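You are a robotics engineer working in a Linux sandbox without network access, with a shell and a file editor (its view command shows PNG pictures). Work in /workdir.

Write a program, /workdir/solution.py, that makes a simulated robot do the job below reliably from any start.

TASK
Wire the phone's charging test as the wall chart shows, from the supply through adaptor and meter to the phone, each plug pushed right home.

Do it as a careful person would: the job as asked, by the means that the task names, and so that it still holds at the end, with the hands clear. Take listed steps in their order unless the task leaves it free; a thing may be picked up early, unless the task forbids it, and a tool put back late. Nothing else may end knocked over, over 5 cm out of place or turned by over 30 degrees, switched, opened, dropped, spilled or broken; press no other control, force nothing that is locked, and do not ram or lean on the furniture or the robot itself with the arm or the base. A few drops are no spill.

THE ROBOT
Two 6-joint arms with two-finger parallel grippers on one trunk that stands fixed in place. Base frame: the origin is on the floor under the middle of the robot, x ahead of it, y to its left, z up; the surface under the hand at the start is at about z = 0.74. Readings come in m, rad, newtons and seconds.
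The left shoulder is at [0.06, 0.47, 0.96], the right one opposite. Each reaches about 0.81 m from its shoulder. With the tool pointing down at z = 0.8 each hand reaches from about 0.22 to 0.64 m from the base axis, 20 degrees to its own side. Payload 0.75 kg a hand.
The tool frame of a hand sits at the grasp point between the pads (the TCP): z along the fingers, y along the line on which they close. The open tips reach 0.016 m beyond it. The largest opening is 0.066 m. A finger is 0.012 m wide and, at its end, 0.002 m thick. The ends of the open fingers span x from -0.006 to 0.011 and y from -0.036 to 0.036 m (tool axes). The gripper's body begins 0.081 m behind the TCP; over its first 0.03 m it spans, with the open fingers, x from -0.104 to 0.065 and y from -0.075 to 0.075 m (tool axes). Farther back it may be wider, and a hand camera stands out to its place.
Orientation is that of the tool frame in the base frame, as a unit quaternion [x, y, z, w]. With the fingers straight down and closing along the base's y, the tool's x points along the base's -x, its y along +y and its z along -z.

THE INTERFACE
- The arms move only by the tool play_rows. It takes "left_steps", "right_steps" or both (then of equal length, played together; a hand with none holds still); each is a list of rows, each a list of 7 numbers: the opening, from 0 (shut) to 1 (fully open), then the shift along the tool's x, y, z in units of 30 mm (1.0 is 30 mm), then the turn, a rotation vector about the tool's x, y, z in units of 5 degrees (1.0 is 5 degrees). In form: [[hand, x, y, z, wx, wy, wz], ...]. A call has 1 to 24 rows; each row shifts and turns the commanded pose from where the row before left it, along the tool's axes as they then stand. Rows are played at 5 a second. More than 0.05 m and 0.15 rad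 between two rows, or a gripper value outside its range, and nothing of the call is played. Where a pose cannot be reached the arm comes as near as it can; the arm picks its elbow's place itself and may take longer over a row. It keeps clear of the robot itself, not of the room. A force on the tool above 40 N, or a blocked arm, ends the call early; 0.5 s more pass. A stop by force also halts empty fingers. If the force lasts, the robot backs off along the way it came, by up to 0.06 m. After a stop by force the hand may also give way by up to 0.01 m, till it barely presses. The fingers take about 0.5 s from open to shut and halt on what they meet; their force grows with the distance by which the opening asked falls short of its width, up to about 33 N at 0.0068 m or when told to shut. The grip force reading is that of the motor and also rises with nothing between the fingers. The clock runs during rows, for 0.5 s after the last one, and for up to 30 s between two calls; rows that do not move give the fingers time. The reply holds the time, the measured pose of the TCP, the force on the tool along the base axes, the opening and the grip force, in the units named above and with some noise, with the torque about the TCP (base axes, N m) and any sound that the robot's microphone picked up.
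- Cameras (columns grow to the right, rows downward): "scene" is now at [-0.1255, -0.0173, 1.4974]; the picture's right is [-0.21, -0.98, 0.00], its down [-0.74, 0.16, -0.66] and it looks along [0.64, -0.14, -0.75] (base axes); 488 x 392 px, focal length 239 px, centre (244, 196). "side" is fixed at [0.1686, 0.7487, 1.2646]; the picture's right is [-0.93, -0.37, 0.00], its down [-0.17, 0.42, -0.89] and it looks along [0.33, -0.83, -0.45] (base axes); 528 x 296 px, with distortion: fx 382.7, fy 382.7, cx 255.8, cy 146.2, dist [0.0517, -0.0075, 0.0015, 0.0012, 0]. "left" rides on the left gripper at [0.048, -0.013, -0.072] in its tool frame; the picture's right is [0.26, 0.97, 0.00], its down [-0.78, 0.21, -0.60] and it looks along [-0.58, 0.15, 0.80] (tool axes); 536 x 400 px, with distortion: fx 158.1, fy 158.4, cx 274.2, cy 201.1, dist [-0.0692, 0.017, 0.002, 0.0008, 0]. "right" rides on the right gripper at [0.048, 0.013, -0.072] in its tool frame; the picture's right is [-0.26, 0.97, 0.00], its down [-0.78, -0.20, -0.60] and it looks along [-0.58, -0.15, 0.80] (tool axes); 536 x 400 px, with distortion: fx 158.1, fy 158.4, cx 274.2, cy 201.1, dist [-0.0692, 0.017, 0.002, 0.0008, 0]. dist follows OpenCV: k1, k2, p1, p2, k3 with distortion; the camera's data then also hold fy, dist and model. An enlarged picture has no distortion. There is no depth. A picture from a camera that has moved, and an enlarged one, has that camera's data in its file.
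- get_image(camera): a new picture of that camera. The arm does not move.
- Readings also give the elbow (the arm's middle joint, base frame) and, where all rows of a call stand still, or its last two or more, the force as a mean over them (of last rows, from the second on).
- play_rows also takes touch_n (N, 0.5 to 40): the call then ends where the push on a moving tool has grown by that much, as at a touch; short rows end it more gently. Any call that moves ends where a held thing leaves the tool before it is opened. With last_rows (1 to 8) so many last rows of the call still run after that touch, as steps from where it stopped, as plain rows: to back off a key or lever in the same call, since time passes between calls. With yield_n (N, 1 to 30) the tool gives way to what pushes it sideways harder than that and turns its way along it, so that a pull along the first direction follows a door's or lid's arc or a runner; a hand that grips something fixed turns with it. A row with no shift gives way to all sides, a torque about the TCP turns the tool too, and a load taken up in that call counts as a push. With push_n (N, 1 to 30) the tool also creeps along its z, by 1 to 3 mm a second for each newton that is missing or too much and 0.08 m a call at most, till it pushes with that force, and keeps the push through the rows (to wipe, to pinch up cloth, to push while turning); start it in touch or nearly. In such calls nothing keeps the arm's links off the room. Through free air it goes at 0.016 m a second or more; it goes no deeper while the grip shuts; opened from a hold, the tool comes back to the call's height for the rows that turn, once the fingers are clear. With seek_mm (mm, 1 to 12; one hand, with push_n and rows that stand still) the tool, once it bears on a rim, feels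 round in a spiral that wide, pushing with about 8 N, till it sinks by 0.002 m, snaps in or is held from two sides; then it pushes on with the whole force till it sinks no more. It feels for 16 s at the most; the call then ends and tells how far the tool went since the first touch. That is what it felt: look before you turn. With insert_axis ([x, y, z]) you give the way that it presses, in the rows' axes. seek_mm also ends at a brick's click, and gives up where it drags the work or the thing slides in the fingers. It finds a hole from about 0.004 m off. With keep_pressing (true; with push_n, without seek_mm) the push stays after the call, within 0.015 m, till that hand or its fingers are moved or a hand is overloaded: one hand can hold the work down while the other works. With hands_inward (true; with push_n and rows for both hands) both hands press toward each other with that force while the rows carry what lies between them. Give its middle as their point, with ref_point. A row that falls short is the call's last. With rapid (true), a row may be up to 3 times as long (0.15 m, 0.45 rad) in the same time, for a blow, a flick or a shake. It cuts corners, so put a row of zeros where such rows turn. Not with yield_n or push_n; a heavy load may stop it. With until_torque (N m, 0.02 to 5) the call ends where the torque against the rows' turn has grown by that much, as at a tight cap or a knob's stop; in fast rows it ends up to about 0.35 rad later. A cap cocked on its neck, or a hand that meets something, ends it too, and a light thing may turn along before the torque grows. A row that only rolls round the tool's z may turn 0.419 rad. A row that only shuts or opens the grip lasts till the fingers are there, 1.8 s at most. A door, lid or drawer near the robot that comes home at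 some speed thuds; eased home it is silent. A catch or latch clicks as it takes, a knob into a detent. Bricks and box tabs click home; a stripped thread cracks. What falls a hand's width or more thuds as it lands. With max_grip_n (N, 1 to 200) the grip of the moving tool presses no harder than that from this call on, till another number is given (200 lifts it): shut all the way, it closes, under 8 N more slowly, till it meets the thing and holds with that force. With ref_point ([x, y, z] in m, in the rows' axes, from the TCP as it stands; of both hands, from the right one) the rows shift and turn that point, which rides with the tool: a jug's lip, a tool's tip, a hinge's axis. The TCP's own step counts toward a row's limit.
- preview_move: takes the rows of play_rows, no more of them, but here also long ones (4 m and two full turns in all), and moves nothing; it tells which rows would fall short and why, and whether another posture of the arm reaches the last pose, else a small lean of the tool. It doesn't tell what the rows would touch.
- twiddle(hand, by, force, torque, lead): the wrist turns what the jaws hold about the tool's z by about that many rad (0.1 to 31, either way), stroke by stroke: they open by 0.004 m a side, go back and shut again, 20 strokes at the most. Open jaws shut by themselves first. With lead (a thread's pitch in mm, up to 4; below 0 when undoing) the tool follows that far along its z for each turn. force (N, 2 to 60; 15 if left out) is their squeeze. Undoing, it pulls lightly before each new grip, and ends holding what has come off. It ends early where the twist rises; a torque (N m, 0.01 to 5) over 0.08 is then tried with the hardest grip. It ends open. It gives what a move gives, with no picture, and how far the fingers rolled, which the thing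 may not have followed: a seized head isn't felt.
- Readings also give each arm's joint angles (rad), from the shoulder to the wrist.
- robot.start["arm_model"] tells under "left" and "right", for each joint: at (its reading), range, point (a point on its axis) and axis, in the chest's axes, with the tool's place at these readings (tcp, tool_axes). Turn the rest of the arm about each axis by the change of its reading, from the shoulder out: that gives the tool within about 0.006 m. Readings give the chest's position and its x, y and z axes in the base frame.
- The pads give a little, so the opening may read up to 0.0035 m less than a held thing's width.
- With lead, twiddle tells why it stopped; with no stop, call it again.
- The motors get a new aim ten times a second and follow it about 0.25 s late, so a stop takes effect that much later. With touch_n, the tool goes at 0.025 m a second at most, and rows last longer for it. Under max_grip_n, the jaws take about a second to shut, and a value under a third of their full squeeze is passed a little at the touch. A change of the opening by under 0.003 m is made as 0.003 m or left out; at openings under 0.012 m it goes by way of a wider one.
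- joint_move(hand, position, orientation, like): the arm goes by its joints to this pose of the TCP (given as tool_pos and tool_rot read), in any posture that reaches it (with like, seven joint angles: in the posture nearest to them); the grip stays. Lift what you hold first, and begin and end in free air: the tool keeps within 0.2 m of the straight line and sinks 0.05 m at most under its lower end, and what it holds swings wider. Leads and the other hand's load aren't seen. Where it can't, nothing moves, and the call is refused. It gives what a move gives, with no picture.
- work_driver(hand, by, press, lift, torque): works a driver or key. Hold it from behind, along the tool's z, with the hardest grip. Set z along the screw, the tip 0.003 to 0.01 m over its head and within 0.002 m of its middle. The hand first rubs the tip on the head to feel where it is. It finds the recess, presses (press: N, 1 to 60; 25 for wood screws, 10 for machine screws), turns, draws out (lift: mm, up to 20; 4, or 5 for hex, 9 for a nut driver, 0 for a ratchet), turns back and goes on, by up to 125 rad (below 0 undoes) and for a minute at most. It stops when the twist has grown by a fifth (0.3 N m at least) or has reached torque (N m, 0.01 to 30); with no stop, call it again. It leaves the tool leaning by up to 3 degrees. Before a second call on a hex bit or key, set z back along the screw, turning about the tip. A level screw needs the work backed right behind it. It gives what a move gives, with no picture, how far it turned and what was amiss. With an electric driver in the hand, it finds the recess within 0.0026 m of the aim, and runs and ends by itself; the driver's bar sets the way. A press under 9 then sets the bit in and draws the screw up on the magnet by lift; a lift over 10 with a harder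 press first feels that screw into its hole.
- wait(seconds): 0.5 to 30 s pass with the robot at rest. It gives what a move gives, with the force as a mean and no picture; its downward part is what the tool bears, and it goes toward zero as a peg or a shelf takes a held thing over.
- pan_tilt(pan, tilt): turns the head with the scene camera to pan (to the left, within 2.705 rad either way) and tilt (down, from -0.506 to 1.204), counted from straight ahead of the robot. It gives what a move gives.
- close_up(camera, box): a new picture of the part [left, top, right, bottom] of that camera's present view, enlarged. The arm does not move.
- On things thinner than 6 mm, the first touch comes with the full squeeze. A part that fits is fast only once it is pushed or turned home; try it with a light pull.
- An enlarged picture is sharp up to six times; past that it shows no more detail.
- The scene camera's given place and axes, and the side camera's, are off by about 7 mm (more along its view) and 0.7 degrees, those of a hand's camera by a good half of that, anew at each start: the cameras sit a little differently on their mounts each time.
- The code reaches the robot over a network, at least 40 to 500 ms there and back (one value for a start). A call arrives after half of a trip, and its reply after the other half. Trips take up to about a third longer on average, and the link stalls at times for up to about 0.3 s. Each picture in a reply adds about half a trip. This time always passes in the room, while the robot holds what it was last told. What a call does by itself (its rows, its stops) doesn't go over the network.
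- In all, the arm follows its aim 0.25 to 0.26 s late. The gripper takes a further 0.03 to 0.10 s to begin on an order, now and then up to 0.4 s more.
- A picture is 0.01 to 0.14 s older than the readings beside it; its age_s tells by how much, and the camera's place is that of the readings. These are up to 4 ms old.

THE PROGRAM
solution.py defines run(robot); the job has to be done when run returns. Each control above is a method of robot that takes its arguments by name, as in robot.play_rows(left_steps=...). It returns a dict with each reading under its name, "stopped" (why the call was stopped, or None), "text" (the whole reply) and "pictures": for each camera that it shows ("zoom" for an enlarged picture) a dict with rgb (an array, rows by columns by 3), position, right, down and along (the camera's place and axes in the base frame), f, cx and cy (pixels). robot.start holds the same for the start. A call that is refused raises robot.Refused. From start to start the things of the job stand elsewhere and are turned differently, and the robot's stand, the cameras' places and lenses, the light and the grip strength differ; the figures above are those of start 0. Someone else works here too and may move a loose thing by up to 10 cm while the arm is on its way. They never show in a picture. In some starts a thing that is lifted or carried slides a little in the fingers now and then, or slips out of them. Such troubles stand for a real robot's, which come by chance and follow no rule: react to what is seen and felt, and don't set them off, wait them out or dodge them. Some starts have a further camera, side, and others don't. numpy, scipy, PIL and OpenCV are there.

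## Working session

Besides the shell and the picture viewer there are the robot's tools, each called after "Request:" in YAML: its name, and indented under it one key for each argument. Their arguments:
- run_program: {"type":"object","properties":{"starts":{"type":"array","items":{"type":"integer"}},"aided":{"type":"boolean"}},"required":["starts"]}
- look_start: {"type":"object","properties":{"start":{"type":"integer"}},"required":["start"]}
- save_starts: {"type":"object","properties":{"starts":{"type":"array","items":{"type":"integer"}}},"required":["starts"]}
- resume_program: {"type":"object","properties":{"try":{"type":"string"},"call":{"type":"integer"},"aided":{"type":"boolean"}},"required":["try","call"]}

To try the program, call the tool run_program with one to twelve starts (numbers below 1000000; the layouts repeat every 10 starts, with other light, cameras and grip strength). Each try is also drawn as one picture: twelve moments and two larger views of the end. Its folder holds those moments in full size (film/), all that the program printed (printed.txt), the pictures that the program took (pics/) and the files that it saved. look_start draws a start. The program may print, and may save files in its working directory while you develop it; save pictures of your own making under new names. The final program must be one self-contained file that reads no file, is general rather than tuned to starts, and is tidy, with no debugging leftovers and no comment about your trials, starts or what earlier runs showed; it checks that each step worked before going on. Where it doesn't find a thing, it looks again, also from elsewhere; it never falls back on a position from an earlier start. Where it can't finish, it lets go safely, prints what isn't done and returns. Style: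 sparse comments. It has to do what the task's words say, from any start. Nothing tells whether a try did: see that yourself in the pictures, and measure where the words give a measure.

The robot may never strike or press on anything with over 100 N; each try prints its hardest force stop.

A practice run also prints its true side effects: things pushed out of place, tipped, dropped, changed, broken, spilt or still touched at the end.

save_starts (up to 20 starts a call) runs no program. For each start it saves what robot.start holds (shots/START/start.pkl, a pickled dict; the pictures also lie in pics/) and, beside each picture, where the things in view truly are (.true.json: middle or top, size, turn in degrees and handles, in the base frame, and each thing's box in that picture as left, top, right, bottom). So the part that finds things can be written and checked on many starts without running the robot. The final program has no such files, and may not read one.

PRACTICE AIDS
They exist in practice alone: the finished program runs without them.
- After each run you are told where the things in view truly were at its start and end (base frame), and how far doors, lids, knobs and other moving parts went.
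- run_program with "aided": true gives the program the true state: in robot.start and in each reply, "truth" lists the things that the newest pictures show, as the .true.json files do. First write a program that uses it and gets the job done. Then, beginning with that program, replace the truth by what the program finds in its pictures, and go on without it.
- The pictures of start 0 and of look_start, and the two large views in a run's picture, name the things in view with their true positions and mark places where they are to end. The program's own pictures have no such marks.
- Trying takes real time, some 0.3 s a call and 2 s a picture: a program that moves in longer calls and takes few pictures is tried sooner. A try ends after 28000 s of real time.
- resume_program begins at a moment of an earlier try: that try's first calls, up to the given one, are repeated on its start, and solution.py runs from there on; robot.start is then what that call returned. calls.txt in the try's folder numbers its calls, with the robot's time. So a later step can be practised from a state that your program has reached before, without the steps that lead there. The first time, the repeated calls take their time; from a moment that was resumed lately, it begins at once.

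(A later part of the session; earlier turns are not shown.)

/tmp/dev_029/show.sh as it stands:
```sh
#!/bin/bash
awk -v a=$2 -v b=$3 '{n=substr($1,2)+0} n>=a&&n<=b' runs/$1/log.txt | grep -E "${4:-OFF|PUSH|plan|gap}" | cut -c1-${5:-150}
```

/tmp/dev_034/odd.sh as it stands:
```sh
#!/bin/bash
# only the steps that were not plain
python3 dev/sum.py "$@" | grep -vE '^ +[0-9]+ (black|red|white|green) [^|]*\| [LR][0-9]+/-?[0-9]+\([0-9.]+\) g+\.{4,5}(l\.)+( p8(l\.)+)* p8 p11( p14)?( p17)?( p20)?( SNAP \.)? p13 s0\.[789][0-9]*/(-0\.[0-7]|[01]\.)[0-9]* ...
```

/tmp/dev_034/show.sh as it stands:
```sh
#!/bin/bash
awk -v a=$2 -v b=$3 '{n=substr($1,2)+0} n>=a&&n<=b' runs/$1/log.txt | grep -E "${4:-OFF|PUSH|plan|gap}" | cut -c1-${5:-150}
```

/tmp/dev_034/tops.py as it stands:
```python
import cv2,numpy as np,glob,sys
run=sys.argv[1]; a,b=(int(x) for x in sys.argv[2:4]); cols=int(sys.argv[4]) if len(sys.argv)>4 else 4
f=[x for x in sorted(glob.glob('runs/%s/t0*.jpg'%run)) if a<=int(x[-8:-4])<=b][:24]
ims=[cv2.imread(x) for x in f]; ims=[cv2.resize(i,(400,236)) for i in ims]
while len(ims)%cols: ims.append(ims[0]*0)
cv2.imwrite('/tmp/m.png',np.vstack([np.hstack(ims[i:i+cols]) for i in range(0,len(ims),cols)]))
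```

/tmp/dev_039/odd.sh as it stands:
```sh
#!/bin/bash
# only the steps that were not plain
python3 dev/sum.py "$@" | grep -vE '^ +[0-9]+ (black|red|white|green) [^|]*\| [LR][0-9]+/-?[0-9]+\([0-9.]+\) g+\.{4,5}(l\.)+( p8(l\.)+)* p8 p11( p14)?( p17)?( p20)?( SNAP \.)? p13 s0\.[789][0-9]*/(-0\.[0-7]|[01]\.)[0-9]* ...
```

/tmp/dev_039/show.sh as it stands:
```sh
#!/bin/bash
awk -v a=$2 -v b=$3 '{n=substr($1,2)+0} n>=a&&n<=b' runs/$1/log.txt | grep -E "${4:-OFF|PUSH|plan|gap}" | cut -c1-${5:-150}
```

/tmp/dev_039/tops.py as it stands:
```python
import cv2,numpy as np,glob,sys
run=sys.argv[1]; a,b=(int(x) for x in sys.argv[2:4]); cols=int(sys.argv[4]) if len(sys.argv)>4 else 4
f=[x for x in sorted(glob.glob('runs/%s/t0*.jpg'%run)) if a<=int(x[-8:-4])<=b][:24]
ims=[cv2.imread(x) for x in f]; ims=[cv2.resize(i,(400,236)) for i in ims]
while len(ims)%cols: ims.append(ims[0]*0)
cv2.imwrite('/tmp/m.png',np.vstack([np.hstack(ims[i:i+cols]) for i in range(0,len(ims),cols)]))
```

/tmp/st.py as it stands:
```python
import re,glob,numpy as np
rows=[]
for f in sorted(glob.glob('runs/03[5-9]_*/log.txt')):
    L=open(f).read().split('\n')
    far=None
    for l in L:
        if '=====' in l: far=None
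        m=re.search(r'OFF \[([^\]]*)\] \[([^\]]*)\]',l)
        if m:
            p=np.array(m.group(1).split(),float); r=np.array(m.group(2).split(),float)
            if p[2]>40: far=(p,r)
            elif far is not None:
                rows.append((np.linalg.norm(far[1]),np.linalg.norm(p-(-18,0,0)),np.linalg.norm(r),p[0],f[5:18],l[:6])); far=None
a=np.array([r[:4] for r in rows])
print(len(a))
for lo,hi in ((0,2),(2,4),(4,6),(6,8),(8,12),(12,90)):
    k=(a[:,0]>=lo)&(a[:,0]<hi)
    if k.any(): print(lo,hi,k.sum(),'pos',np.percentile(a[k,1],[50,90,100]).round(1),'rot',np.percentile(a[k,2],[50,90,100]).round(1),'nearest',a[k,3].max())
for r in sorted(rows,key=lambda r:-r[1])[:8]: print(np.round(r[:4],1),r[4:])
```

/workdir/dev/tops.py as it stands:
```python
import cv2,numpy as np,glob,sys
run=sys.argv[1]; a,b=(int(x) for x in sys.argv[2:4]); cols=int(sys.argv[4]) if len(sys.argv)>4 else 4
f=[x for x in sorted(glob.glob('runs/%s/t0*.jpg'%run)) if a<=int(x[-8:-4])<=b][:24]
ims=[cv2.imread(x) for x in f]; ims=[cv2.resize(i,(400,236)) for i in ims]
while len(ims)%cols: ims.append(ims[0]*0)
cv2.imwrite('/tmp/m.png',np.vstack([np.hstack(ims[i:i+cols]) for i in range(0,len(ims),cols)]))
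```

Request:
run_program:
  starts: [113,114,115,116,117,118,119,120,121,122,123,130]

```text
start 113: the program ran to its end; ended at 1061 s after 554 calls; force stops 0; side effects: none; picture: runs/040_start113/film.png
truly, at the start (base frame, m): black lead middle [0.251, 0.127, 0.743]; black test plug middle [0.329, 0.22, 0.745], turned -59.0 degrees; black test plug middle [0.37, 0.151, 0.745], turned -59.0 degrees; red lead middle [0.341, 0.048, 0.744]; red test plug middle [0.443, 0.116, 0.745], turned -75.0 degrees; red test plug middle [0.463, 0.039, 0.745], turned -75.0 degrees; white lead middle [0.27, -0.028, 0.743]; white wide plug middle [0.388, -0.023, 0.745], turned -107.0 degrees; white narrow plug middle [0.364, -0.099, 0.744], turned -108.0 degrees; green lead middle [0.365, -0.315, 0.742]; green wide plug middle [0.473, -0.266, 0.744], turned -86.0 degrees; green narrow plug middle [0.478, -0.346, 0.744], turned -86.0 degrees; purple lens cloth middle [0.543, 0.49, 0.754], its own corners [[0.569, 0.524, 0.741], [0.53, 0.604, 0.741], [0.405, 0.5, 0.757], [0.523, 0.439, 0.741]], 44% lying open; pink polishing cloth middle [0.34, 0.556, 0.758], its own corners [[0.343, 0.475, 0.741], [0.279, 0.569, 0.741], [0.308, 0.667, 0.752], [0.385, 0.503, 0.741]], 38% lying open
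truly, at the end (base frame, m): black lead middle [0.411, 0.213, 0.761]; black test plug middle [0.519, 0.293, 0.782], turned -90.0 degrees; black test plug middle [0.519, 0.129, 0.782], turned -90.0 degrees; red lead middle [0.411, 0.159, 0.76]; red test plug middle [0.519, 0.242, 0.782], turned -90.0 degrees; red test plug middle [0.519, 0.083, 0.782], turned -90.0 degrees; white lead middle [0.409, -0.029, 0.761]; white wide plug middle [0.517, 0.028, 0.782], turned -90.0 degrees; white narrow plug middle [0.517, -0.088, 0.782], turned -90.0 degrees; green lead middle [0.411, -0.213, 0.761]; green wide plug middle [0.518, -0.148, 0.782], turned -90.0 degrees; green narrow plug middle [0.517, -0.283, 0.782], turned -90.0 degrees
white wide plug into adaptor OUT: the black cord is in the way
white wide plug into adaptor OUT: the red cord is in the way
white wide plug into adaptor OUT: the fingers have not closed on the wide plug
white wide plug into adaptor OUT: out of the left hand's reach
white wide plug into adaptor OUT: the red cord is in the way
All eight plugs are home.

start 114: the program ran to its end; ended at 772 s after 497 calls; force stops 0; side effects: none; picture: runs/040_start114/film.png
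truly, at the start (base frame, m): black lead middle [0.281, 0.27, 0.743]; black test plug middle [0.402, 0.276, 0.745], turned -106.0 degrees; black test plug middle [0.38, 0.199, 0.746], turned -106.0 degrees; red lead middle [0.382, 0.18, 0.743]; red test plug middle [0.494, 0.244, 0.745], turned -110.0 degrees; red test plug middle [0.466, 0.169, 0.745], turned -110.0 degrees; white lead middle [0.327, -0.005, 0.742]; white wide plug middle [0.44, -0.041, 0.744], turned -127.0 degrees; white narrow plug middle [0.391, -0.104, 0.744], turned -127.0 degrees; green lead middle [0.326, -0.286, 0.742]; green wide plug middle [0.441, -0.256, 0.744], turned -95.0 degrees; green narrow plug middle [0.433, -0.335, 0.744], turned -95.0 degrees
truly, at the end (base frame, m): black lead middle [0.413, 0.201, 0.757]; black test plug middle [0.519, 0.293, 0.782], turned -90.0 degrees; black test plug middle [0.519, 0.13, 0.782], turned -90.0 degrees; red lead middle [0.449, 0.137, 0.767]; red test plug middle [0.519, 0.083, 0.782], turned -90.0 degrees; red test plug middle [0.519, 0.243, 0.782], turned -90.0 degrees; white lead middle [0.41, -0.027, 0.761]; white wide plug middle [0.517, 0.028, 0.782], turned -90.0 degrees; white narrow plug middle [0.517, -0.087, 0.782], turned -90.0 degrees; green lead middle [0.411, -0.212, 0.761]; green wide plug middle [0.518, -0.147, 0.782], turned -90.0 degrees; green narrow plug middle [0.517, -0.282, 0.782], turned -90.0 degrees; pink polishing cloth middle [0.339, 0.556, 0.758], its own corners [[0.343, 0.476, 0.741], [0.279, 0.57, 0.741], [0.308, 0.667, 0.752], [0.385, 0.503, 0.741]], 38% lying open
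black test plug into adaptor -: the red cord is in the way
red test plug into adaptor +: the white cord is in the way
red test plug into adaptor +: the black cord is in the way
All eight plugs are home.

start 115: the program ran to its end; ended at 657 s after 382 calls; force stops 1, the hardest at 40 N; side effects: none; picture: runs/040_start115/film.png
truly, at the start (base frame, m): black lead middle [0.254, 0.143, 0.743]; black test plug middle [0.375, 0.16, 0.745], turned -101.0 degrees; black test plug middle [0.359, 0.081, 0.745], turned -101.0 degrees; red lead middle [0.343, 0.041, 0.744]; red test plug middle [0.459, 0.067, 0.745], turned -94.0 degrees; red test plug middle [0.453, -0.013, 0.745], turned -94.0 degrees; white lead middle [0.338, -0.167, 0.743]; white wide plug middle [0.414, -0.075, 0.744], turned -60.0 degrees; white narrow plug middle [0.451, -0.145, 0.744], turned -60.0 degrees; green lead middle [0.386, -0.232, 0.743]; green wide plug middle [0.505, -0.232, 0.744], turned -110.0 degrees; green narrow plug middle [0.477, -0.307, 0.744], turned -110.0 degrees
truly, at the end (base frame, m): black lead middle [0.411, 0.213, 0.761]; black test plug middle [0.519, 0.292, 0.782], turned -90.0 degrees; black test plug middle [0.519, 0.13, 0.782], turned -91.0 degrees; red lead middle [0.411, 0.167, 0.763]; red test plug middle [0.519, 0.242, 0.782], turned -90.0 degrees; red test plug middle [0.519, 0.083, 0.782], turned -90.0 degrees; white lead middle [0.414, -0.053, 0.761]; white wide plug middle [0.518, 0.027, 0.782], turned -90.0 degrees; white narrow plug middle [0.517, -0.087, 0.782], turned -89.0 degrees; green lead middle [0.419, -0.185, 0.763]; green wide plug middle [0.517, -0.147, 0.782], turned -91.0 degrees; green narrow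 plug middle [0.517, -0.282, 0.782], turned -90.0 degrees
All eight plugs are home.

start 116: the program ran to its end; ended at 532 s after 339 calls; force stops 0; side effects: none; picture: runs/040_start116/film.png
truly, at the start (base frame, m): black lead middle [0.28, 0.224, 0.743]; black test plug middle [0.354, 0.321, 0.745], turned -56.0 degrees; black test plug middle [0.399, 0.254, 0.745], turned -56.0 degrees; red lead middle [0.292, 0.093, 0.743]; red test plug middle [0.363, 0.191, 0.745], turned -54.0 degrees; red test plug middle [0.41, 0.126, 0.745], turned -58.0 degrees; white lead middle [0.296, -0.015, 0.742]; white wide plug middle [0.377, 0.062, 0.744], turned -63.0 degrees; white narrow plug middle [0.415, 0.005, 0.744], turned -67.0 degrees; green lead middle [0.255, -0.158, 0.742]; green wide plug middle [0.372, -0.182, 0.744], turned -122.0 degrees; green narrow plug middle [0.329, -0.25, 0.744], turned -122.0 degrees; purple lens cloth middle [0.493, 0.54, 0.754], its own corners [[0.519, 0.574, 0.741], [0.48, 0.654, 0.741], [0.355, 0.55, 0.757], [0.472, 0.489, 0.741]], 44% lying open
truly, at the end (base frame, m): black lead middle [0.366, 0.277, 0.795]; black test plug middle [0.469, 0.343, 0.782], turned -90.0 degrees; black test plug middle [0.469, 0.18, 0.782], turned -90.0 degrees; red lead middle [0.36, 0.215, 0.761]; red test plug middle [0.469, 0.293, 0.782], turned -90.0 degrees; red test plug middle [0.469, 0.133, 0.782], turned -90.0 degrees; white lead middle [0.36, 0.023, 0.762]; white wide plug middle [0.467, 0.078, 0.782], turned -90.0 degrees; white narrow plug middle [0.467, -0.037, 0.782], turned -90.0 degrees; green lead middle [0.361, -0.162, 0.761]; green wide plug middle [0.467, -0.098, 0.782], turned -90.0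 degrees; green narrow plug middle [0.467, -0.232, 0.782], turned -90.0 degrees
All eight plugs are home.

start 117: the program ran to its end; ended at 530 s after 359 calls; force stops 0; side effects: none; picture: runs/040_start117/film.png
truly, at the start (base frame, m): black lead middle [0.257, 0.297, 0.743]; black test plug middle [0.358, 0.365, 0.745], turned -75.0 degrees; black test plug middle [0.378, 0.288, 0.745], turned -75.0 degrees; red lead middle [0.361, 0.116, 0.743]; red test plug middle [0.467, 0.176, 0.745], turned -79.0 degrees; red test plug middle [0.482, 0.098, 0.745], turned -79.0 degrees; white lead middle [0.281, 0.061, 0.743]; white wide plug middle [0.392, 0.103, 0.745], turned -89.0 degrees; white narrow plug middle [0.393, 0.023, 0.744], turned -89.0 degrees; green lead middle [0.353, -0.055, 0.742]; green wide plug middle [0.472, -0.061, 0.744], turned -113.0 degrees; green narrow plug middle [0.44, -0.134, 0.744], turned -113.0 degrees
truly, at the end (base frame, m): black lead middle [0.411, 0.313, 0.761]; black test plug middle [0.519, 0.392, 0.782], turned -90.0 degrees; black test plug middle [0.519, 0.23, 0.782], turned -90.0 degrees; red lead middle [0.41, 0.263, 0.762]; red test plug middle [0.519, 0.342, 0.782], turned -90.0 degrees; red test plug middle [0.519, 0.183, 0.782], turned -90.0 degrees; white lead middle [0.41, 0.073, 0.761]; white wide plug middle [0.518, 0.128, 0.782], turned -90.0 degrees; white narrow plug middle [0.517, 0.013, 0.782], turned -90.0 degrees; green lead middle [0.411, -0.112, 0.761]; green wide plug middle [0.518, -0.048, 0.782], turned -90.0 degrees; green narrow plug middle [0.517, -0.183, 0.782], turned -90.0 degrees
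All eight plugs are home.

start 118: the program ran to its end; ended at 637 s after 355 calls; force stops 0; side effects: none; picture: runs/040_start118/film.png
truly, at the start (base frame, m): black lead middle [0.255, 0.072, 0.743]; black test plug middle [0.37, 0.114, 0.745], turned -89.0 degrees; black test plug middle [0.371, 0.034, 0.745], turned -89.0 degrees; red lead middle [0.3, -0.109, 0.743]; red test plug middle [0.389, -0.027, 0.745], turned -64.0 degrees; red test plug middle [0.423, -0.102, 0.746], turned -75.0 degrees; white lead middle [0.29, -0.137, 0.743]; white wide plug middle [0.407, -0.165, 0.744], turned -124.0 degrees; white narrow plug middle [0.36, -0.23, 0.744], turned -123.0 degrees; green lead middle [0.39, -0.458, 0.742]; green wide plug middle [0.474, -0.375, 0.744], turned -65.0 degrees; green narrow plug middle [0.507, -0.448, 0.744], turned -65.0 degrees; purple lens cloth middle [0.543, 0.39, 0.754], its own corners [[0.569, 0.424, 0.741], [0.53, 0.504, 0.741], [0.405, 0.4, 0.757], [0.522, 0.339, 0.741]], 44% lying open; pink polishing cloth middle [0.339, 0.456, 0.758], its own corners [[0.343, 0.376, 0.741], [0.279, 0.47, 0.741], [0.308, 0.567, 0.752], [0.385, 0.403, 0.741]], 38% lying open
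truly, at the end (base frame, m): black lead middle [0.411, 0.113, 0.761]; black test plug middle [0.519, 0.193, 0.782], turned -90.0 degrees; black test plug middle [0.519, 0.03, 0.782], turned -90.0 degrees; red lead middle [0.413, 0.051, 0.76]; red test plug middle [0.519, 0.143, 0.782], turned -90.0 degrees; red test plug middle [0.519, -0.017, 0.782], turned -90.0 degrees; white lead middle [0.424, -0.091, 0.763]; white wide plug middle [0.518, -0.072, 0.782], turned -90.0 degrees; white narrow plug middle [0.517, -0.187, 0.782], turned -90.0 degrees; green lead middle [0.411, -0.312, 0.761]; green wide plug middle [0.518, -0.247, 0.782], turned -90.0 degrees; green narrow plug middle [0.517, -0.382, 0.782], turned -90.0 degrees
green narrow plug into phone IN: the plug does not lie well in the fingers
All eight plugs are home.

start 119: the program ran to its end; ended at 657 s after 399 calls; force stops 0; side effects: none; picture: runs/040_start119/film.png
truly, at the start (base frame, m): black lead middle [0.293, 0.303, 0.743]; black test plug middle [0.387, 0.381, 0.745], turned -70.0 degrees; black test plug middle [0.415, 0.305, 0.745], turned -70.0 degrees; red lead middle [0.335, 0.111, 0.743]; red test plug middle [0.43, 0.188, 0.745], turned -70.0 degrees; red test plug middle [0.457, 0.112, 0.745], turned -70.0 degrees; white lead middle [0.265, -0.002, 0.742]; white wide plug middle [0.375, 0.041, 0.744], turned -89.0 degrees; white narrow plug middle [0.376, -0.039, 0.744], turned -89.0 degrees; green lead middle [0.341, -0.038, 0.743]; green wide plug middle [0.46, -0.034, 0.744], turned -107.0 degrees; green narrow plug middle [0.435, -0.11, 0.744], turned -107.0 degrees; pink polishing cloth middle [0.34, 0.656, 0.758], its own corners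 [[0.343, 0.575, 0.741], [0.279, 0.669, 0.741], [0.308, 0.767, 0.752], [0.385, 0.603, 0.741]], 38% lying open; purple lens cloth middle [0.543, 0.59, 0.754], its own corners [[0.569, 0.624, 0.741], [0.53, 0.704, 0.741], [0.405, 0.6, 0.757], [0.523, 0.539, 0.741]], 44% lying open
truly, at the end (base frame, m): black lead middle [0.411, 0.313, 0.761]; black test plug middle [0.519, 0.392, 0.782], turned -90.0 degrees; black test plug middle [0.519, 0.229, 0.782], turned -90.0 degrees; red lead middle [0.411, 0.264, 0.762]; red test plug middle [0.519, 0.342, 0.782], turned -90.0 degrees; red test plug middle [0.519, 0.182, 0.782], turned -90.0 degrees; white lead middle [0.414, 0.049, 0.762]; white wide plug middle [0.517, 0.128, 0.782], turned -90.0 degrees; white narrow plug middle [0.517, 0.013, 0.782], turned -90.0 degrees; green lead middle [0.42, -0.083, 0.764]; green wide plug middle [0.518, -0.048, 0.782], turned -90.0 degrees; green narrow plug middle [0.517, -0.183, 0.782], turned -90.0 degrees; pink polishing cloth middle [0.34, 0.656, 0.758], its own corners [[0.343, 0.575, 0.741], [0.279, 0.669, 0.741], [0.308, 0.767, 0.752], [0.385, 0.603, 0.741]], 38% lying open
green wide plug into meter OUT: the plug does not go in
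All eight plugs are home.

start 120: the program ran to its end; ended at 596 s after 386 calls; force stops 0; side effects: none; picture: runs/040_start120/film.png
truly, at the start (base frame, m): black lead middle [0.261, 0.118, 0.744]; black test plug middle [0.349, 0.213, 0.745], turned -56.0 degrees; black test plug middle [0.375, 0.131, 0.745], turned -60.0 degrees; red lead middle [0.298, 0.026, 0.744]; red test plug middle [0.423, 0.025, 0.745], turned -107.0 degrees; red test plug middle [0.391, -0.05, 0.745], turned -112.0 degrees; white lead middle [0.33, -0.081, 0.742]; white wide plug middle [0.448, -0.078, 0.744], turned -108.0 degrees; white narrow plug middle [0.423, -0.153, 0.744], turned -108.0 degrees; green lead middle [0.263, -0.268, 0.742]; green wide plug middle [0.367, -0.212, 0.744], turned -82.0 degrees; green narrow plug middle [0.378, -0.292, 0.744], turned -82.0 degrees; purple lens cloth middle [0.493, 0.44, 0.754], its own corners [[0.519, 0.474, 0.741], [0.48, 0.554, 0.741], [0.355, 0.45, 0.757], [0.473, 0.389, 0.741]], 44% lying open
truly, at the end (base frame, m): black lead middle [0.361, 0.162, 0.762]; black test plug middle [0.469, 0.242, 0.782], turned -90.0 degrees; black test plug middle [0.469, 0.08, 0.782], turned -90.0 degrees; red lead middle [0.361, 0.116, 0.762]; red test plug middle [0.469, 0.192, 0.782], turned -90.0 degrees; red test plug middle [0.469, 0.032, 0.782], turned -89.0 degrees; white lead middle [0.36, -0.077, 0.762]; white wide plug middle [0.468, -0.022, 0.782], turned -90.0 degrees; white narrow plug middle [0.467, -0.138, 0.782], turned -90.0 degrees; green lead middle [0.361, -0.263, 0.762]; green wide plug middle [0.467, -0.198, 0.782], turned -90.0 degrees; green narrow plug middle [0.467, -0.332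, 0.782], turned -90.0 degrees
red test plug into adaptor +: the white cord is in the way
All eight plugs are home.

start 121: the program ran to its end; ended at 559 s after 339 calls; force stops 0; side effects: none; picture: runs/040_start121/film.png
truly, at the start (base frame, m): black lead middle [0.272, 0.124, 0.743]; black test plug middle [0.392, 0.149, 0.745], turned -98.0 degrees; black test plug middle [0.381, 0.069, 0.745], turned -98.0 degrees; red lead middle [0.361, -0.029, 0.743]; red test plug middle [0.464, 0.037, 0.745], turned -76.0 degrees; red test plug middle [0.483, -0.041, 0.745], turned -76.0 degrees; white lead middle [0.325, -0.245, 0.742]; white wide plug middle [0.424, -0.179, 0.744], turned -76.0 degrees; white narrow plug middle [0.443, -0.257, 0.744], turned -76.0 degrees; green lead middle [0.323, -0.383, 0.742]; green wide plug middle [0.431, -0.334, 0.744], turned -85.0 degrees; green narrow plug middle [0.436, -0.414, 0.744], turned -85.0 degrees
truly, at the end (base frame, m): black lead middle [0.418, 0.124, 0.786]; black test plug middle [0.519, 0.193, 0.782], turned -90.0 degrees; black test plug middle [0.519, 0.03, 0.782], turned -90.0 degrees; red lead middle [0.411, 0.064, 0.761]; red test plug middle [0.519, 0.143, 0.782], turned -90.0 degrees; red test plug middle [0.519, -0.017, 0.782], turned -90.0 degrees; white lead middle [0.41, -0.127, 0.761]; white wide plug middle [0.518, -0.072, 0.782], turned -90.0 degrees; white narrow plug middle [0.517, -0.187, 0.782], turned -90.0 degrees; green lead middle [0.411, -0.312, 0.761]; green wide plug middle [0.518, -0.247, 0.782], turned -90.0 degrees; green narrow plug middle [0.517, -0.382, 0.782], turned -90.0 degrees
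All eight plugs are home.

start 122: the program ran to its end; ended at 573 s after 371 calls; force stops 0; side effects: none; picture: runs/040_start122/film.png
truly, at the start (base frame, m): black lead middle [0.316, 0.26, 0.743]; black test plug middle [0.417, 0.329, 0.745], turned -74.0 degrees; black test plug middle [0.437, 0.252, 0.745], turned -77.0 degrees; red lead middle [0.319, 0.166, 0.744]; red test plug middle [0.441, 0.178, 0.745], turned -102.0 degrees; red test plug middle [0.42, 0.1, 0.745], turned -108.0 degrees; white lead middle [0.371, 0.063, 0.742]; white wide plug middle [0.489, 0.074, 0.744], turned -103.0 degrees; white narrow plug middle [0.468, -0.003, 0.744], turned -104.0 degrees; green lead middle [0.38, -0.149, 0.742]; green wide plug middle [0.486, -0.097, 0.744], turned -84.0 degrees; green narrow plug middle [0.494, -0.177, 0.744], turned -84.0 degrees
truly, at the end (base frame, m): black lead middle [0.411, 0.313, 0.761]; black test plug middle [0.519, 0.393, 0.782], turned -90.0 degrees; black test plug middle [0.519, 0.23, 0.782], turned -90.0 degrees; red lead middle [0.411, 0.264, 0.761]; red test plug middle [0.519, 0.343, 0.782], turned -90.0 degrees; red test plug middle [0.519, 0.183, 0.782], turned -90.0 degrees; white lead middle [0.41, 0.073, 0.762]; white wide plug middle [0.517, 0.128, 0.782], turned -90.0 degrees; white narrow plug middle [0.517, 0.013, 0.782], turned -90.0 degrees; green lead middle [0.411, -0.113, 0.761]; green wide plug middle [0.518, -0.048, 0.782], turned -90.0 degrees; green narrow plug middle [0.517, -0.182, 0.782], turned -90.0 degrees
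red test plug into adaptor +: the white cord is in the way
All eight plugs are home.

start 123: the program ran to its end; ended at 1271 s after 640 calls; force stops 0; side effects: none; picture: runs/040_start123/film.png
truly, at the start (base frame, m): black lead middle [0.251, 0.127, 0.743]; black test plug middle [0.329, 0.22, 0.745], turned -59.0 degrees; black test plug middle [0.37, 0.151, 0.745], turned -59.0 degrees; red lead middle [0.341, 0.048, 0.744]; red test plug middle [0.443, 0.116, 0.745], turned -75.0 degrees; red test plug middle [0.463, 0.039, 0.745], turned -75.0 degrees; white lead middle [0.27, -0.028, 0.743]; white wide plug middle [0.388, -0.023, 0.745], turned -107.0 degrees; white narrow plug middle [0.364, -0.099, 0.744], turned -108.0 degrees; green lead middle [0.365, -0.315, 0.742]; green wide plug middle [0.473, -0.266, 0.744], turned -86.0 degrees; green narrow plug middle [0.478, -0.346, 0.744], turned -86.0 degrees
truly, at the end (base frame, m): black lead middle [0.411, 0.213, 0.761]; black test plug middle [0.519, 0.292, 0.782], turned -90.0 degrees; black test plug middle [0.519, 0.13, 0.782], turned -90.0 degrees; red lead middle [0.411, 0.158, 0.76]; red test plug middle [0.519, 0.242, 0.782], turned -90.0 degrees; red test plug middle [0.519, 0.083, 0.782], turned -90.0 degrees; white lead middle [0.41, -0.037, 0.762]; white wide plug middle [0.518, 0.028, 0.782], turned -90.0 degrees; white narrow plug middle [0.517, -0.088, 0.782], turned -90.0 degrees; green lead middle [0.411, -0.213, 0.761]; green wide plug middle [0.518, -0.148, 0.782], turned -90.0 degrees; green narrow plug middle [0.517, -0.282, 0.782], turned -90.0 degrees; pink polishing cloth middle [0.34, 0.556, 0.758], its own corners [[0.343, 0.475,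 0.741], [0.279, 0.569, 0.741], [0.308, 0.667, 0.752], [0.385, 0.503, 0.741]], 38% lying open
white wide plug into adaptor OUT: the black cord is in the way
white wide plug into adaptor OUT: the red cord is in the way
white wide plug into adaptor OUT: the fingers have not closed on the wide plug
white wide plug into adaptor OUT: the red cord is in the way
white wide plug into adaptor OUT: the red cord is in the way
white wide plug into adaptor OUT: the red cord is in the way
All eight plugs are home.

start 130: the program ran to its end; ended at 631 s after 386 calls; force stops 0; side effects: none; picture: runs/040_start130/film.png
truly, at the start (base frame, m): black lead middle [0.261, 0.118, 0.744]; black test plug middle [0.349, 0.214, 0.745], turned -56.0 degrees; black test plug middle [0.375, 0.131, 0.745], turned -60.0 degrees; red lead middle [0.298, 0.027, 0.744]; red test plug middle [0.423, 0.025, 0.745], turned -107.0 degrees; red test plug middle [0.391, -0.05, 0.745], turned -112.0 degrees; white lead middle [0.33, -0.081, 0.742]; white wide plug middle [0.448, -0.077, 0.744], turned -108.0 degrees; white narrow plug middle [0.423, -0.153, 0.744], turned -108.0 degrees; green lead middle [0.263, -0.268, 0.742]; green wide plug middle [0.367, -0.212, 0.744], turned -82.0 degrees; green narrow plug middle [0.378, -0.292, 0.744], turned -82.0 degrees; purple lens cloth middle [0.493, 0.44, 0.754], its own corners [[0.519, 0.474, 0.741], [0.48, 0.554, 0.741], [0.355, 0.45, 0.757], [0.472, 0.389, 0.741]], 44% lying open
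truly, at the end (base frame, m): black lead middle [0.361, 0.161, 0.762]; black test plug middle [0.469, 0.243, 0.782], turned -90.0 degrees; black test plug middle [0.469, 0.08, 0.782], turned -90.0 degrees; red lead middle [0.361, 0.117, 0.762]; red test plug middle [0.469, 0.193, 0.782], turned -90.0 degrees; red test plug middle [0.469, 0.033, 0.782], turned -90.0 degrees; white lead middle [0.36, -0.077, 0.761]; white wide plug middle [0.467, -0.023, 0.782], turned -90.0 degrees; white narrow plug middle [0.467, -0.137, 0.782], turned -90.0 degrees; green lead middle [0.361, -0.262, 0.761]; green wide plug middle [0.468, -0.197, 0.782], turned -90.0 degrees; green narrow plug middle [0.467, -0.332, 0.782], turned -90.0 degrees
red test plug into adaptor +: the white cord is in the way
All eight plugs are home.
```

```bash
cd /workdir; dev/odd.sh runs/040* | cut -c1-260 | head -90; sed -i 's/03\[5-9\]_/040_/' /tmp/st.py; python3 /tmp/st.py | head -8;  python3 dev/tops.py 040_start113 170 500 5 && cp /tmp/m.png /tmp/m1.png && python3 dev/tops.py 040_start123 170 520 5 && python3 -c "
import cv2,numpy as np
cv2.imwrite('/tmp/m.png',np.vstack([cv2.imread(f) for f in ('/tmp/m1.png','/tmp/m.png')]))"
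```

```text
## runs/040_start113
  168 white wide adaptor OUT | L40/15(2.1) g [181 SETBACK the black cord is in the way] s0.47/-6.1
  182 white wide adaptor OUT | Lshift-white-cord(1.3) g Lshift-white-cord(1.4) g L35/15(4.1) gg [219 SETBACK the red cord is in the way] s0.47/-5.8
  220 white wide adaptor OUT | Lshift-red-cord(1.4) g Lshift-white-cord(1.7) g Lshift-white-cord(2.3) g L45/0(6.0) gg [271 SETBACK the fingers have not closed on the wide plug] s0.43/-5.9
  272 white wide adaptor OUT | Lshift-white-cord(1.7) g s0.46/-5.9
  298 white wide adaptor OUT | L40/15(2.3) [308 SETBACK out of the left hand's reach] s0.48/-6.1
  309 white wide adaptor OUT | Lshift-white-cord(1) g Lshift-white-cord(1.4) gg s0.45/-6.1
  347 white wide adaptor OUT | L40/0(1.9) gg [362 SETBACK the red cord is in the way] s0.45/-5.9
  363 white wide adaptor OUT | Lshift-white-cord(1.0) g s0.47/-5.8
## runs/040_start114
   58 black test adaptor - | L40/0(0.4) g [71 SETBACK the red cord is in the way] s0.38/3.44
   72 black test adaptor - | Lshift-black-cord(0.3) gg s0.41/3.50
  138 red test supply + | L40/15(0.8) gg....l. p8 p11 p14 p17 p13 SNAP s0.84/0.564
  180 red test adaptor + | Lshift-red-test(1.7) gg [195 SETBACK the white cord is in the way] s0.40/3.44
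  196 red test adaptor + | Lshift-red-cord(1.4) g Lshift-red-cord(1.8) g s0.40/3.45
  226 red test adaptor + | L45/0(0.6) gg [241 SETBACK the black cord is in the way] s0.37/3.6
  242 red test adaptor + | Lshift-red-cord(0.4) g Lshift-red-cord(0.8) g s0.39/3.48
  310 white wide adaptor OUT | L40/0(1) g....l. p8l. p8 p11 p14l.l.l.l. p8l. p8 p11 SNAP . p13 s0.93/-0.025
## runs/040_start115
   54 black test adaptor - | L40/0(0.7) g....l.l. p8 p11 p14 p17 p20 p23 SNAP . p13 s0.85/0.199
  182 white wide adaptor OUT | Rshift-white-wide(0.2) g s0.46/-6.2
  241 white narrow meter IN | R40/-15(0.6) g....l. p8 p11l.l. p8l. p8 p11 SNAP . p13 <285 stopped in row 3 (right hand): the force on the tool p> s0.86/-0.280
  291 green wide meter OUT | R40/15(0.4) g....l. p8 p11 p14l. p8 p11 p14 SNAP . p13 s0.92/-0.319
## runs/040_start116
## runs/040_start117
  217 white narrow meter IN | L45/0(1.4) gg....l. p8 p11l. p8 p11l.l. p8 p11 p14 SNAP . p13 s0.89/0.252
## runs/040_start118
  289 green narrow phone IN | R50/0(0.4) g [312 SETBACK the plug does not lie well in the fingers] s0.52/-2.30
## runs/040_start119
  253 green wide meter OUT | R40/15(1.2) gg................ [312 SETBACK the plug does not go in] s0.57/0.211
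## runs/040_start120
  136 red test adaptor + | L40/0(1.6) gg [151 SETBACK the white cord is in the way] s0.47/-6.7
  152 red test adaptor + | Lshift-red-cord(1.0) g s0.50/1.46
## runs/040_start121
## runs/040_start122
  130 red test adaptor + | L45/0(0.6) gg [145 SETBACK the white cord is in the way] s0.55/-8.8
  146 red test adaptor + | Lshift-red-cord(0.5) g s0.50/-9.0
## runs/040_start123
  179 white wide adaptor OUT | L40/15(2.1) gg [194 SETBACK the black cord is in the way] s0.39/-6.4
  195 white wide adaptor OUT | Lshift-white-cord(0.7) g Lshift-white-cord(1.4) g Lshift-white-cord(3.0) g L35/15(4.1) gg [242 SETBACK the red cord is in the way] s0.37/-6.1
  243 white wide adaptor OUT | Lshift-red-cord(2.3) g Lshift-white-cord(1.7) g Lshift-white-cord(2.4) g Lshift-white-cord(5.0) g L45/0(6.0) g [302 SETBACK the fingers have not closed on the wide plug] s0.39/-6.4
  303 white wide adaptor OUT | Lshift-white-cord(1.8) g s0.45/-6.5
  328 white wide adaptor OUT | L35/0(2.1) g [341 SETBACK the red cord is in the way] s0.42/-6.2
  342 white wide adaptor OUT | Lshift-white-cord(1.5) g s0.40/-6.3
  368 white wide adaptor OUT | L40/15(2.1) gg [383 SETBACK the red cord is in the way] s0.40/-6.3
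  384 white wide adaptor OUT | Lshift-white-cord(1.2) g Lshift-white-cord(1.8) g s0.38/-6.5
  420 white wide adaptor OUT | L45/0(1.9) gg [435 SETBACK the red cord is in the way] s0.39/-6.4
  436 white wide adaptor OUT | Lshift-white-cord(1.4) g s0.38/-6.0
  584 check | s0.91/0.011 s0.88/-0.238 s0.87/0.401 s0.90/-0.95 s0.89/-0.355 s0.93/-0.169 s0.83/0.374
## runs/040_start130
  138 red test adaptor + | L40/0(1.6) gg [153 SETBACK the white cord is in the way] s0.40/-6.2
  154 red test adaptor + | Lshift-red-cord(0.9) gg s0.45/-6.2
97
0 2 46 pos [2.9 5.6 8.3] rot [1.2 2.  4.6] nearest -14.3
2 4 40 pos [3.5 5.  6.7] rot [1.2 2.3 4.5] nearest -14.3
4 6 3 pos [3.4 4.8 5.1] rot [1.6 1.9 2. ] nearest -15.9
6 8 5 pos [5.5 7.3 7.6] rot [1.2 2.1 2.4] nearest -12.2
8 12 2 pos [1.6 1.8 1.8] rot [0.9 1.4 1.5] nearest -18.2
12 90 1 pos [3.1 3.1 3.1] rot [4.3 4.3 4.3] nearest -18.5
[  1.9   8.3   0.3 -22.9] ('040_start122/', '[342] ')
```

View /tmp/m.png

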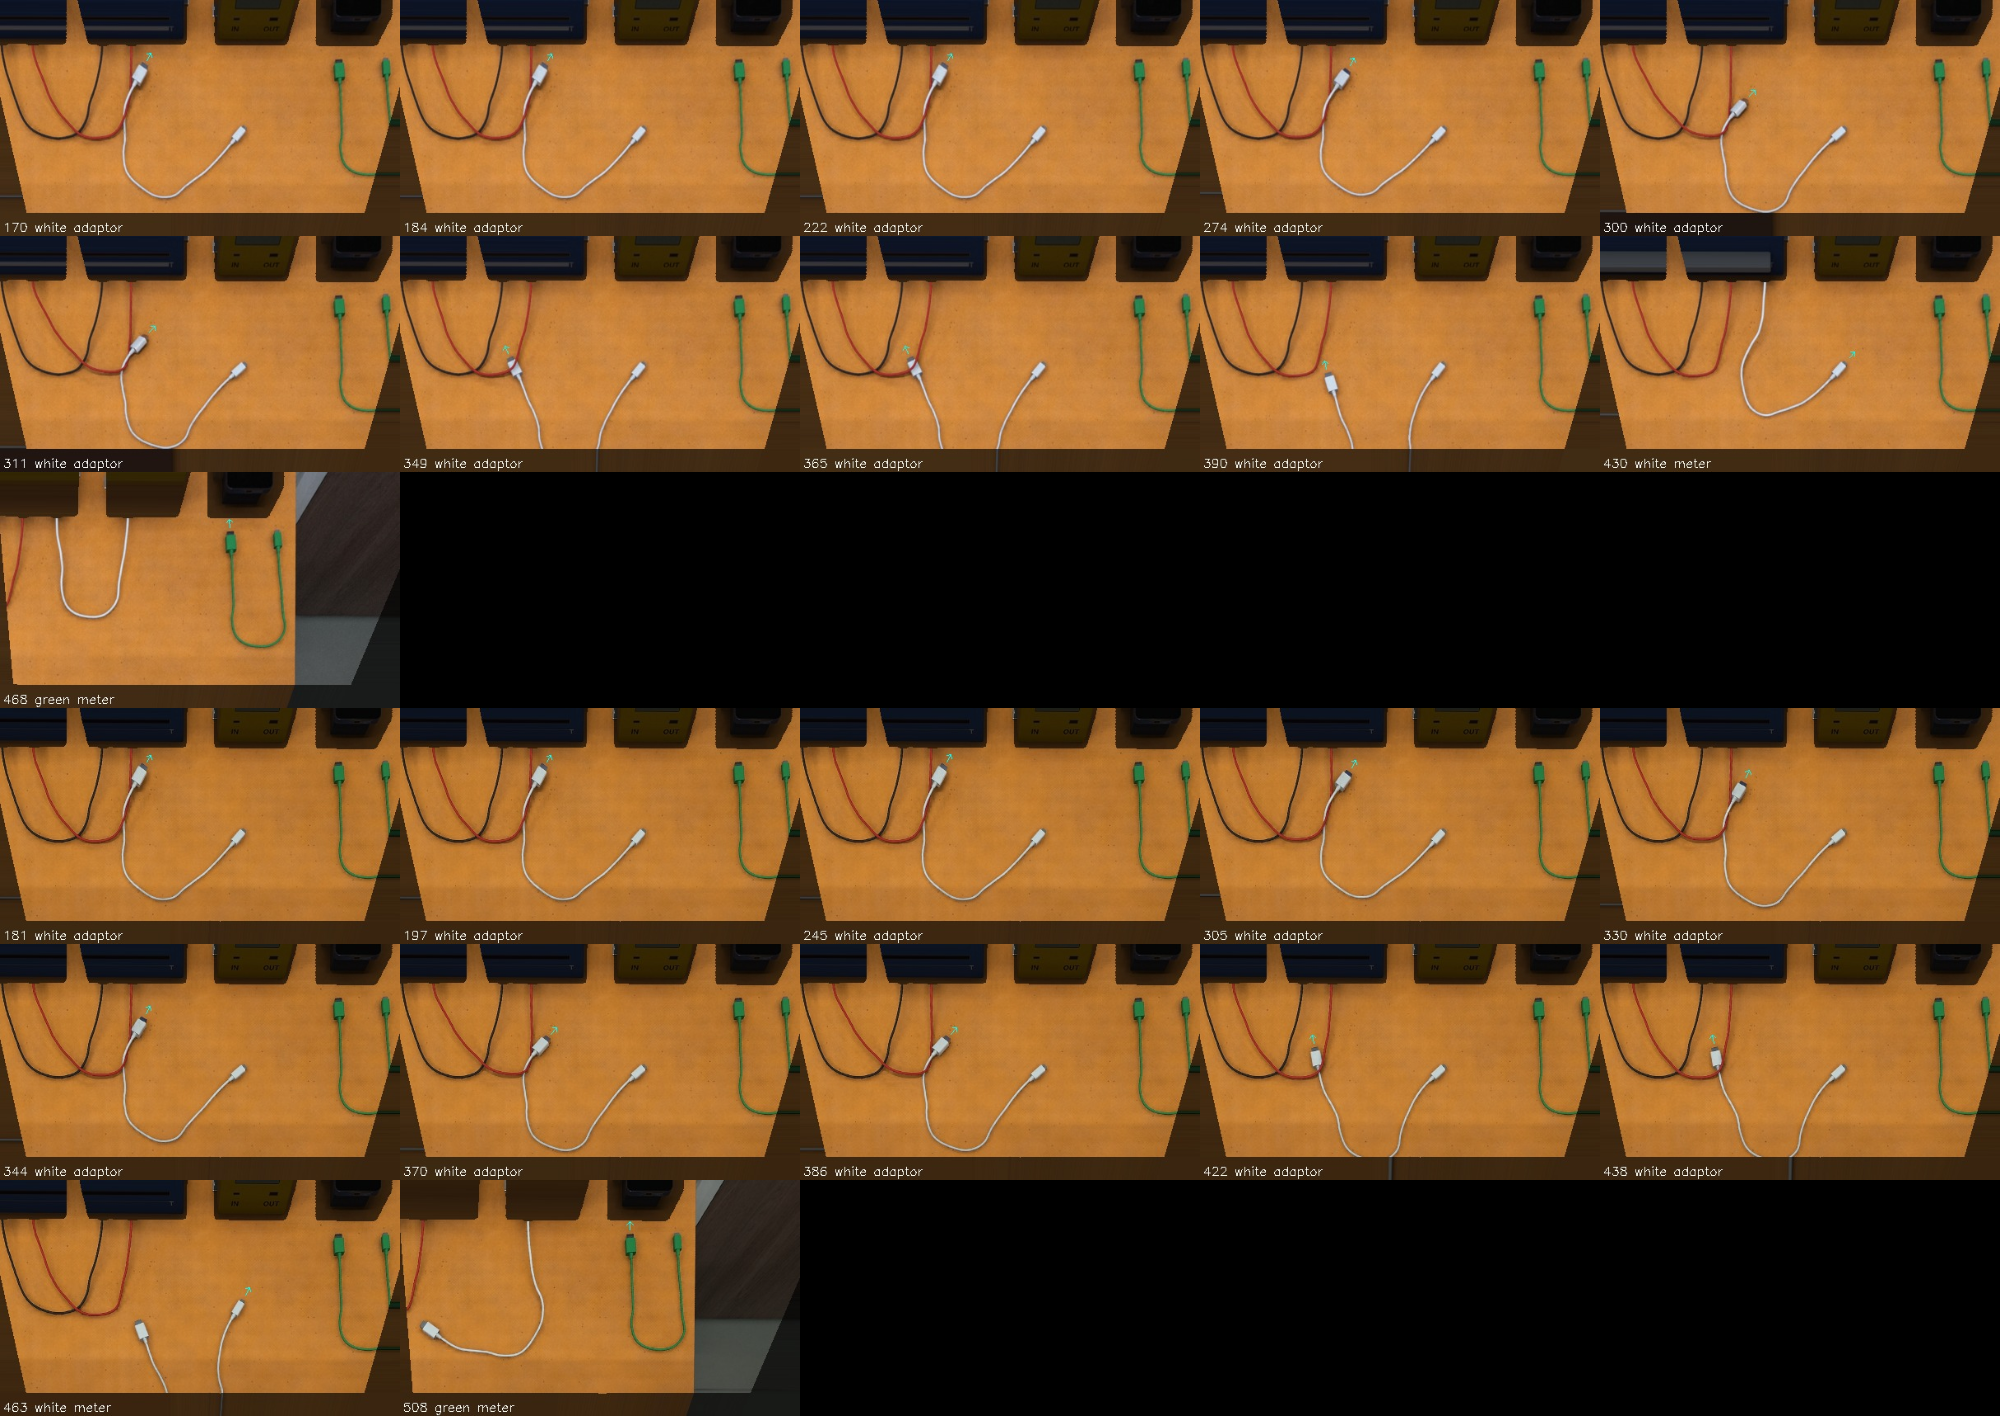

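```bash
cd /workdir && python3 dev/tops.py 040_start113 0 172 5 && cp /tmp/m.png /tmp/m1.png && python3 dev/tops.py 039_start103 0 185 5 && cp /tmp/m.png /tmp/m2.png && python3 dev/tops.py 037_start83 0 200 5 && python3 -c "
import cv2,numpy as np
cv2.imwrite('/tmp/m.png',np.vstack([cv2.imread(f) for f in ('/tmp/m1.png','/tmp/m2.png','/tmp/m.png')]))"; dev/show.sh 040_start113 0 400 'plan|SETBACK|gap' 220 | cut -c1-220 | sed -E 's/\[-?[0-9.]+( -?[0-9.]+){5}\] ?//g'; for r in runs/03[3-7]_start*3; do echo $r $(grep -c 'white wide adaptor' $r/log.txt); done
```

```text
[18] plan left 30/0 0.538 
[28] gap 9.8 [0.50 -1.30 -0.40]
[57] plan left 40/0 0.583 
[67] gap 9.8 [-2.6 4.8 3.1]
[96] plan left 40/0 0.323 
[106] gap 10.1 [-1.7 3.8 -0.2]
[134] plan left 40/0 0.499 
[144] gap 10.1 [-0.20 1.50 0.20]
[170] plan left 40/15 2.1 
[181] SETBACK the black cord is in the way
[184] plan left shift-white-cord 1.37 [1.00 -0.00 0.00] 0 [0.372 0.091 0.742] 0 [0.342 0.071 0.742] 1.34e-15
[195] plan left shift-white-cord 1.46 [0.94 -0.00 0.34] 0 [0.438 0.080 0.742] -24 [0.409 0.000 0.742] -24
[206] plan left 35/15 4.16 
[219] SETBACK the red cord is in the way
[222] plan left shift-red-cord 1.45 [-1.00 0.00 0.00] 0 [0.415 0.086 0.742] -12 [0.424 0.130 0.742] -12
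[233] plan left shift-white-cord 1.75 [0.94 -0.00 0.34] 0 [0.438 0.080 0.742] -24 [0.409 0.059 0.742] -24
[244] plan left shift-white-cord 2.37 [1.00 -0.00 0.00] 0 [0.372 0.091 0.742] 0 [0.342 0.071 0.742] 3.12e-15
[255] plan left 45/0 6.02 
[267] gap 0 [1.20 -1.30 -2.80]
[271] SETBACK the fingers have not closed on the wide plug
[274] plan left shift-white-cord 1.76 [1.00 -0.00 0.00] 0 [0.338 0.098 0.742] 0 [0.287 0.081 0.742] 3.97e-15
[287] gap 2.5 [3.5 -6.5 0.5]
[300] plan left 40/15 2.32 
[308] SETBACK out of the left hand's reach
[311] plan left shift-white-cord 1 [-1.00 0.00 0.00] 0 [0.389 0.084 0.742] -24 [0.406 0.052 0.742] -24
[322] plan left shift-white-cord 1.47 [-1.00 0.00 0.00] 0 [0.309 0.091 0.742] -168 [0.268 0.069 0.742] -168
[336] gap 2.5 [0.80 -1.40 -0.30]
[349] plan left 40/0 1.94 
[362] SETBACK the red cord is in the way
[365] plan left shift-white-cord 1.08 [-1.00 0.00 0.00] 0 [0.259 0.067 0.742] -168 [0.229 0.043 0.742] -168
[377] gap 2.5 [-0.800 0.700 -0.600]
[390] plan left 40/0 1.09 
runs/037_start83 7
```

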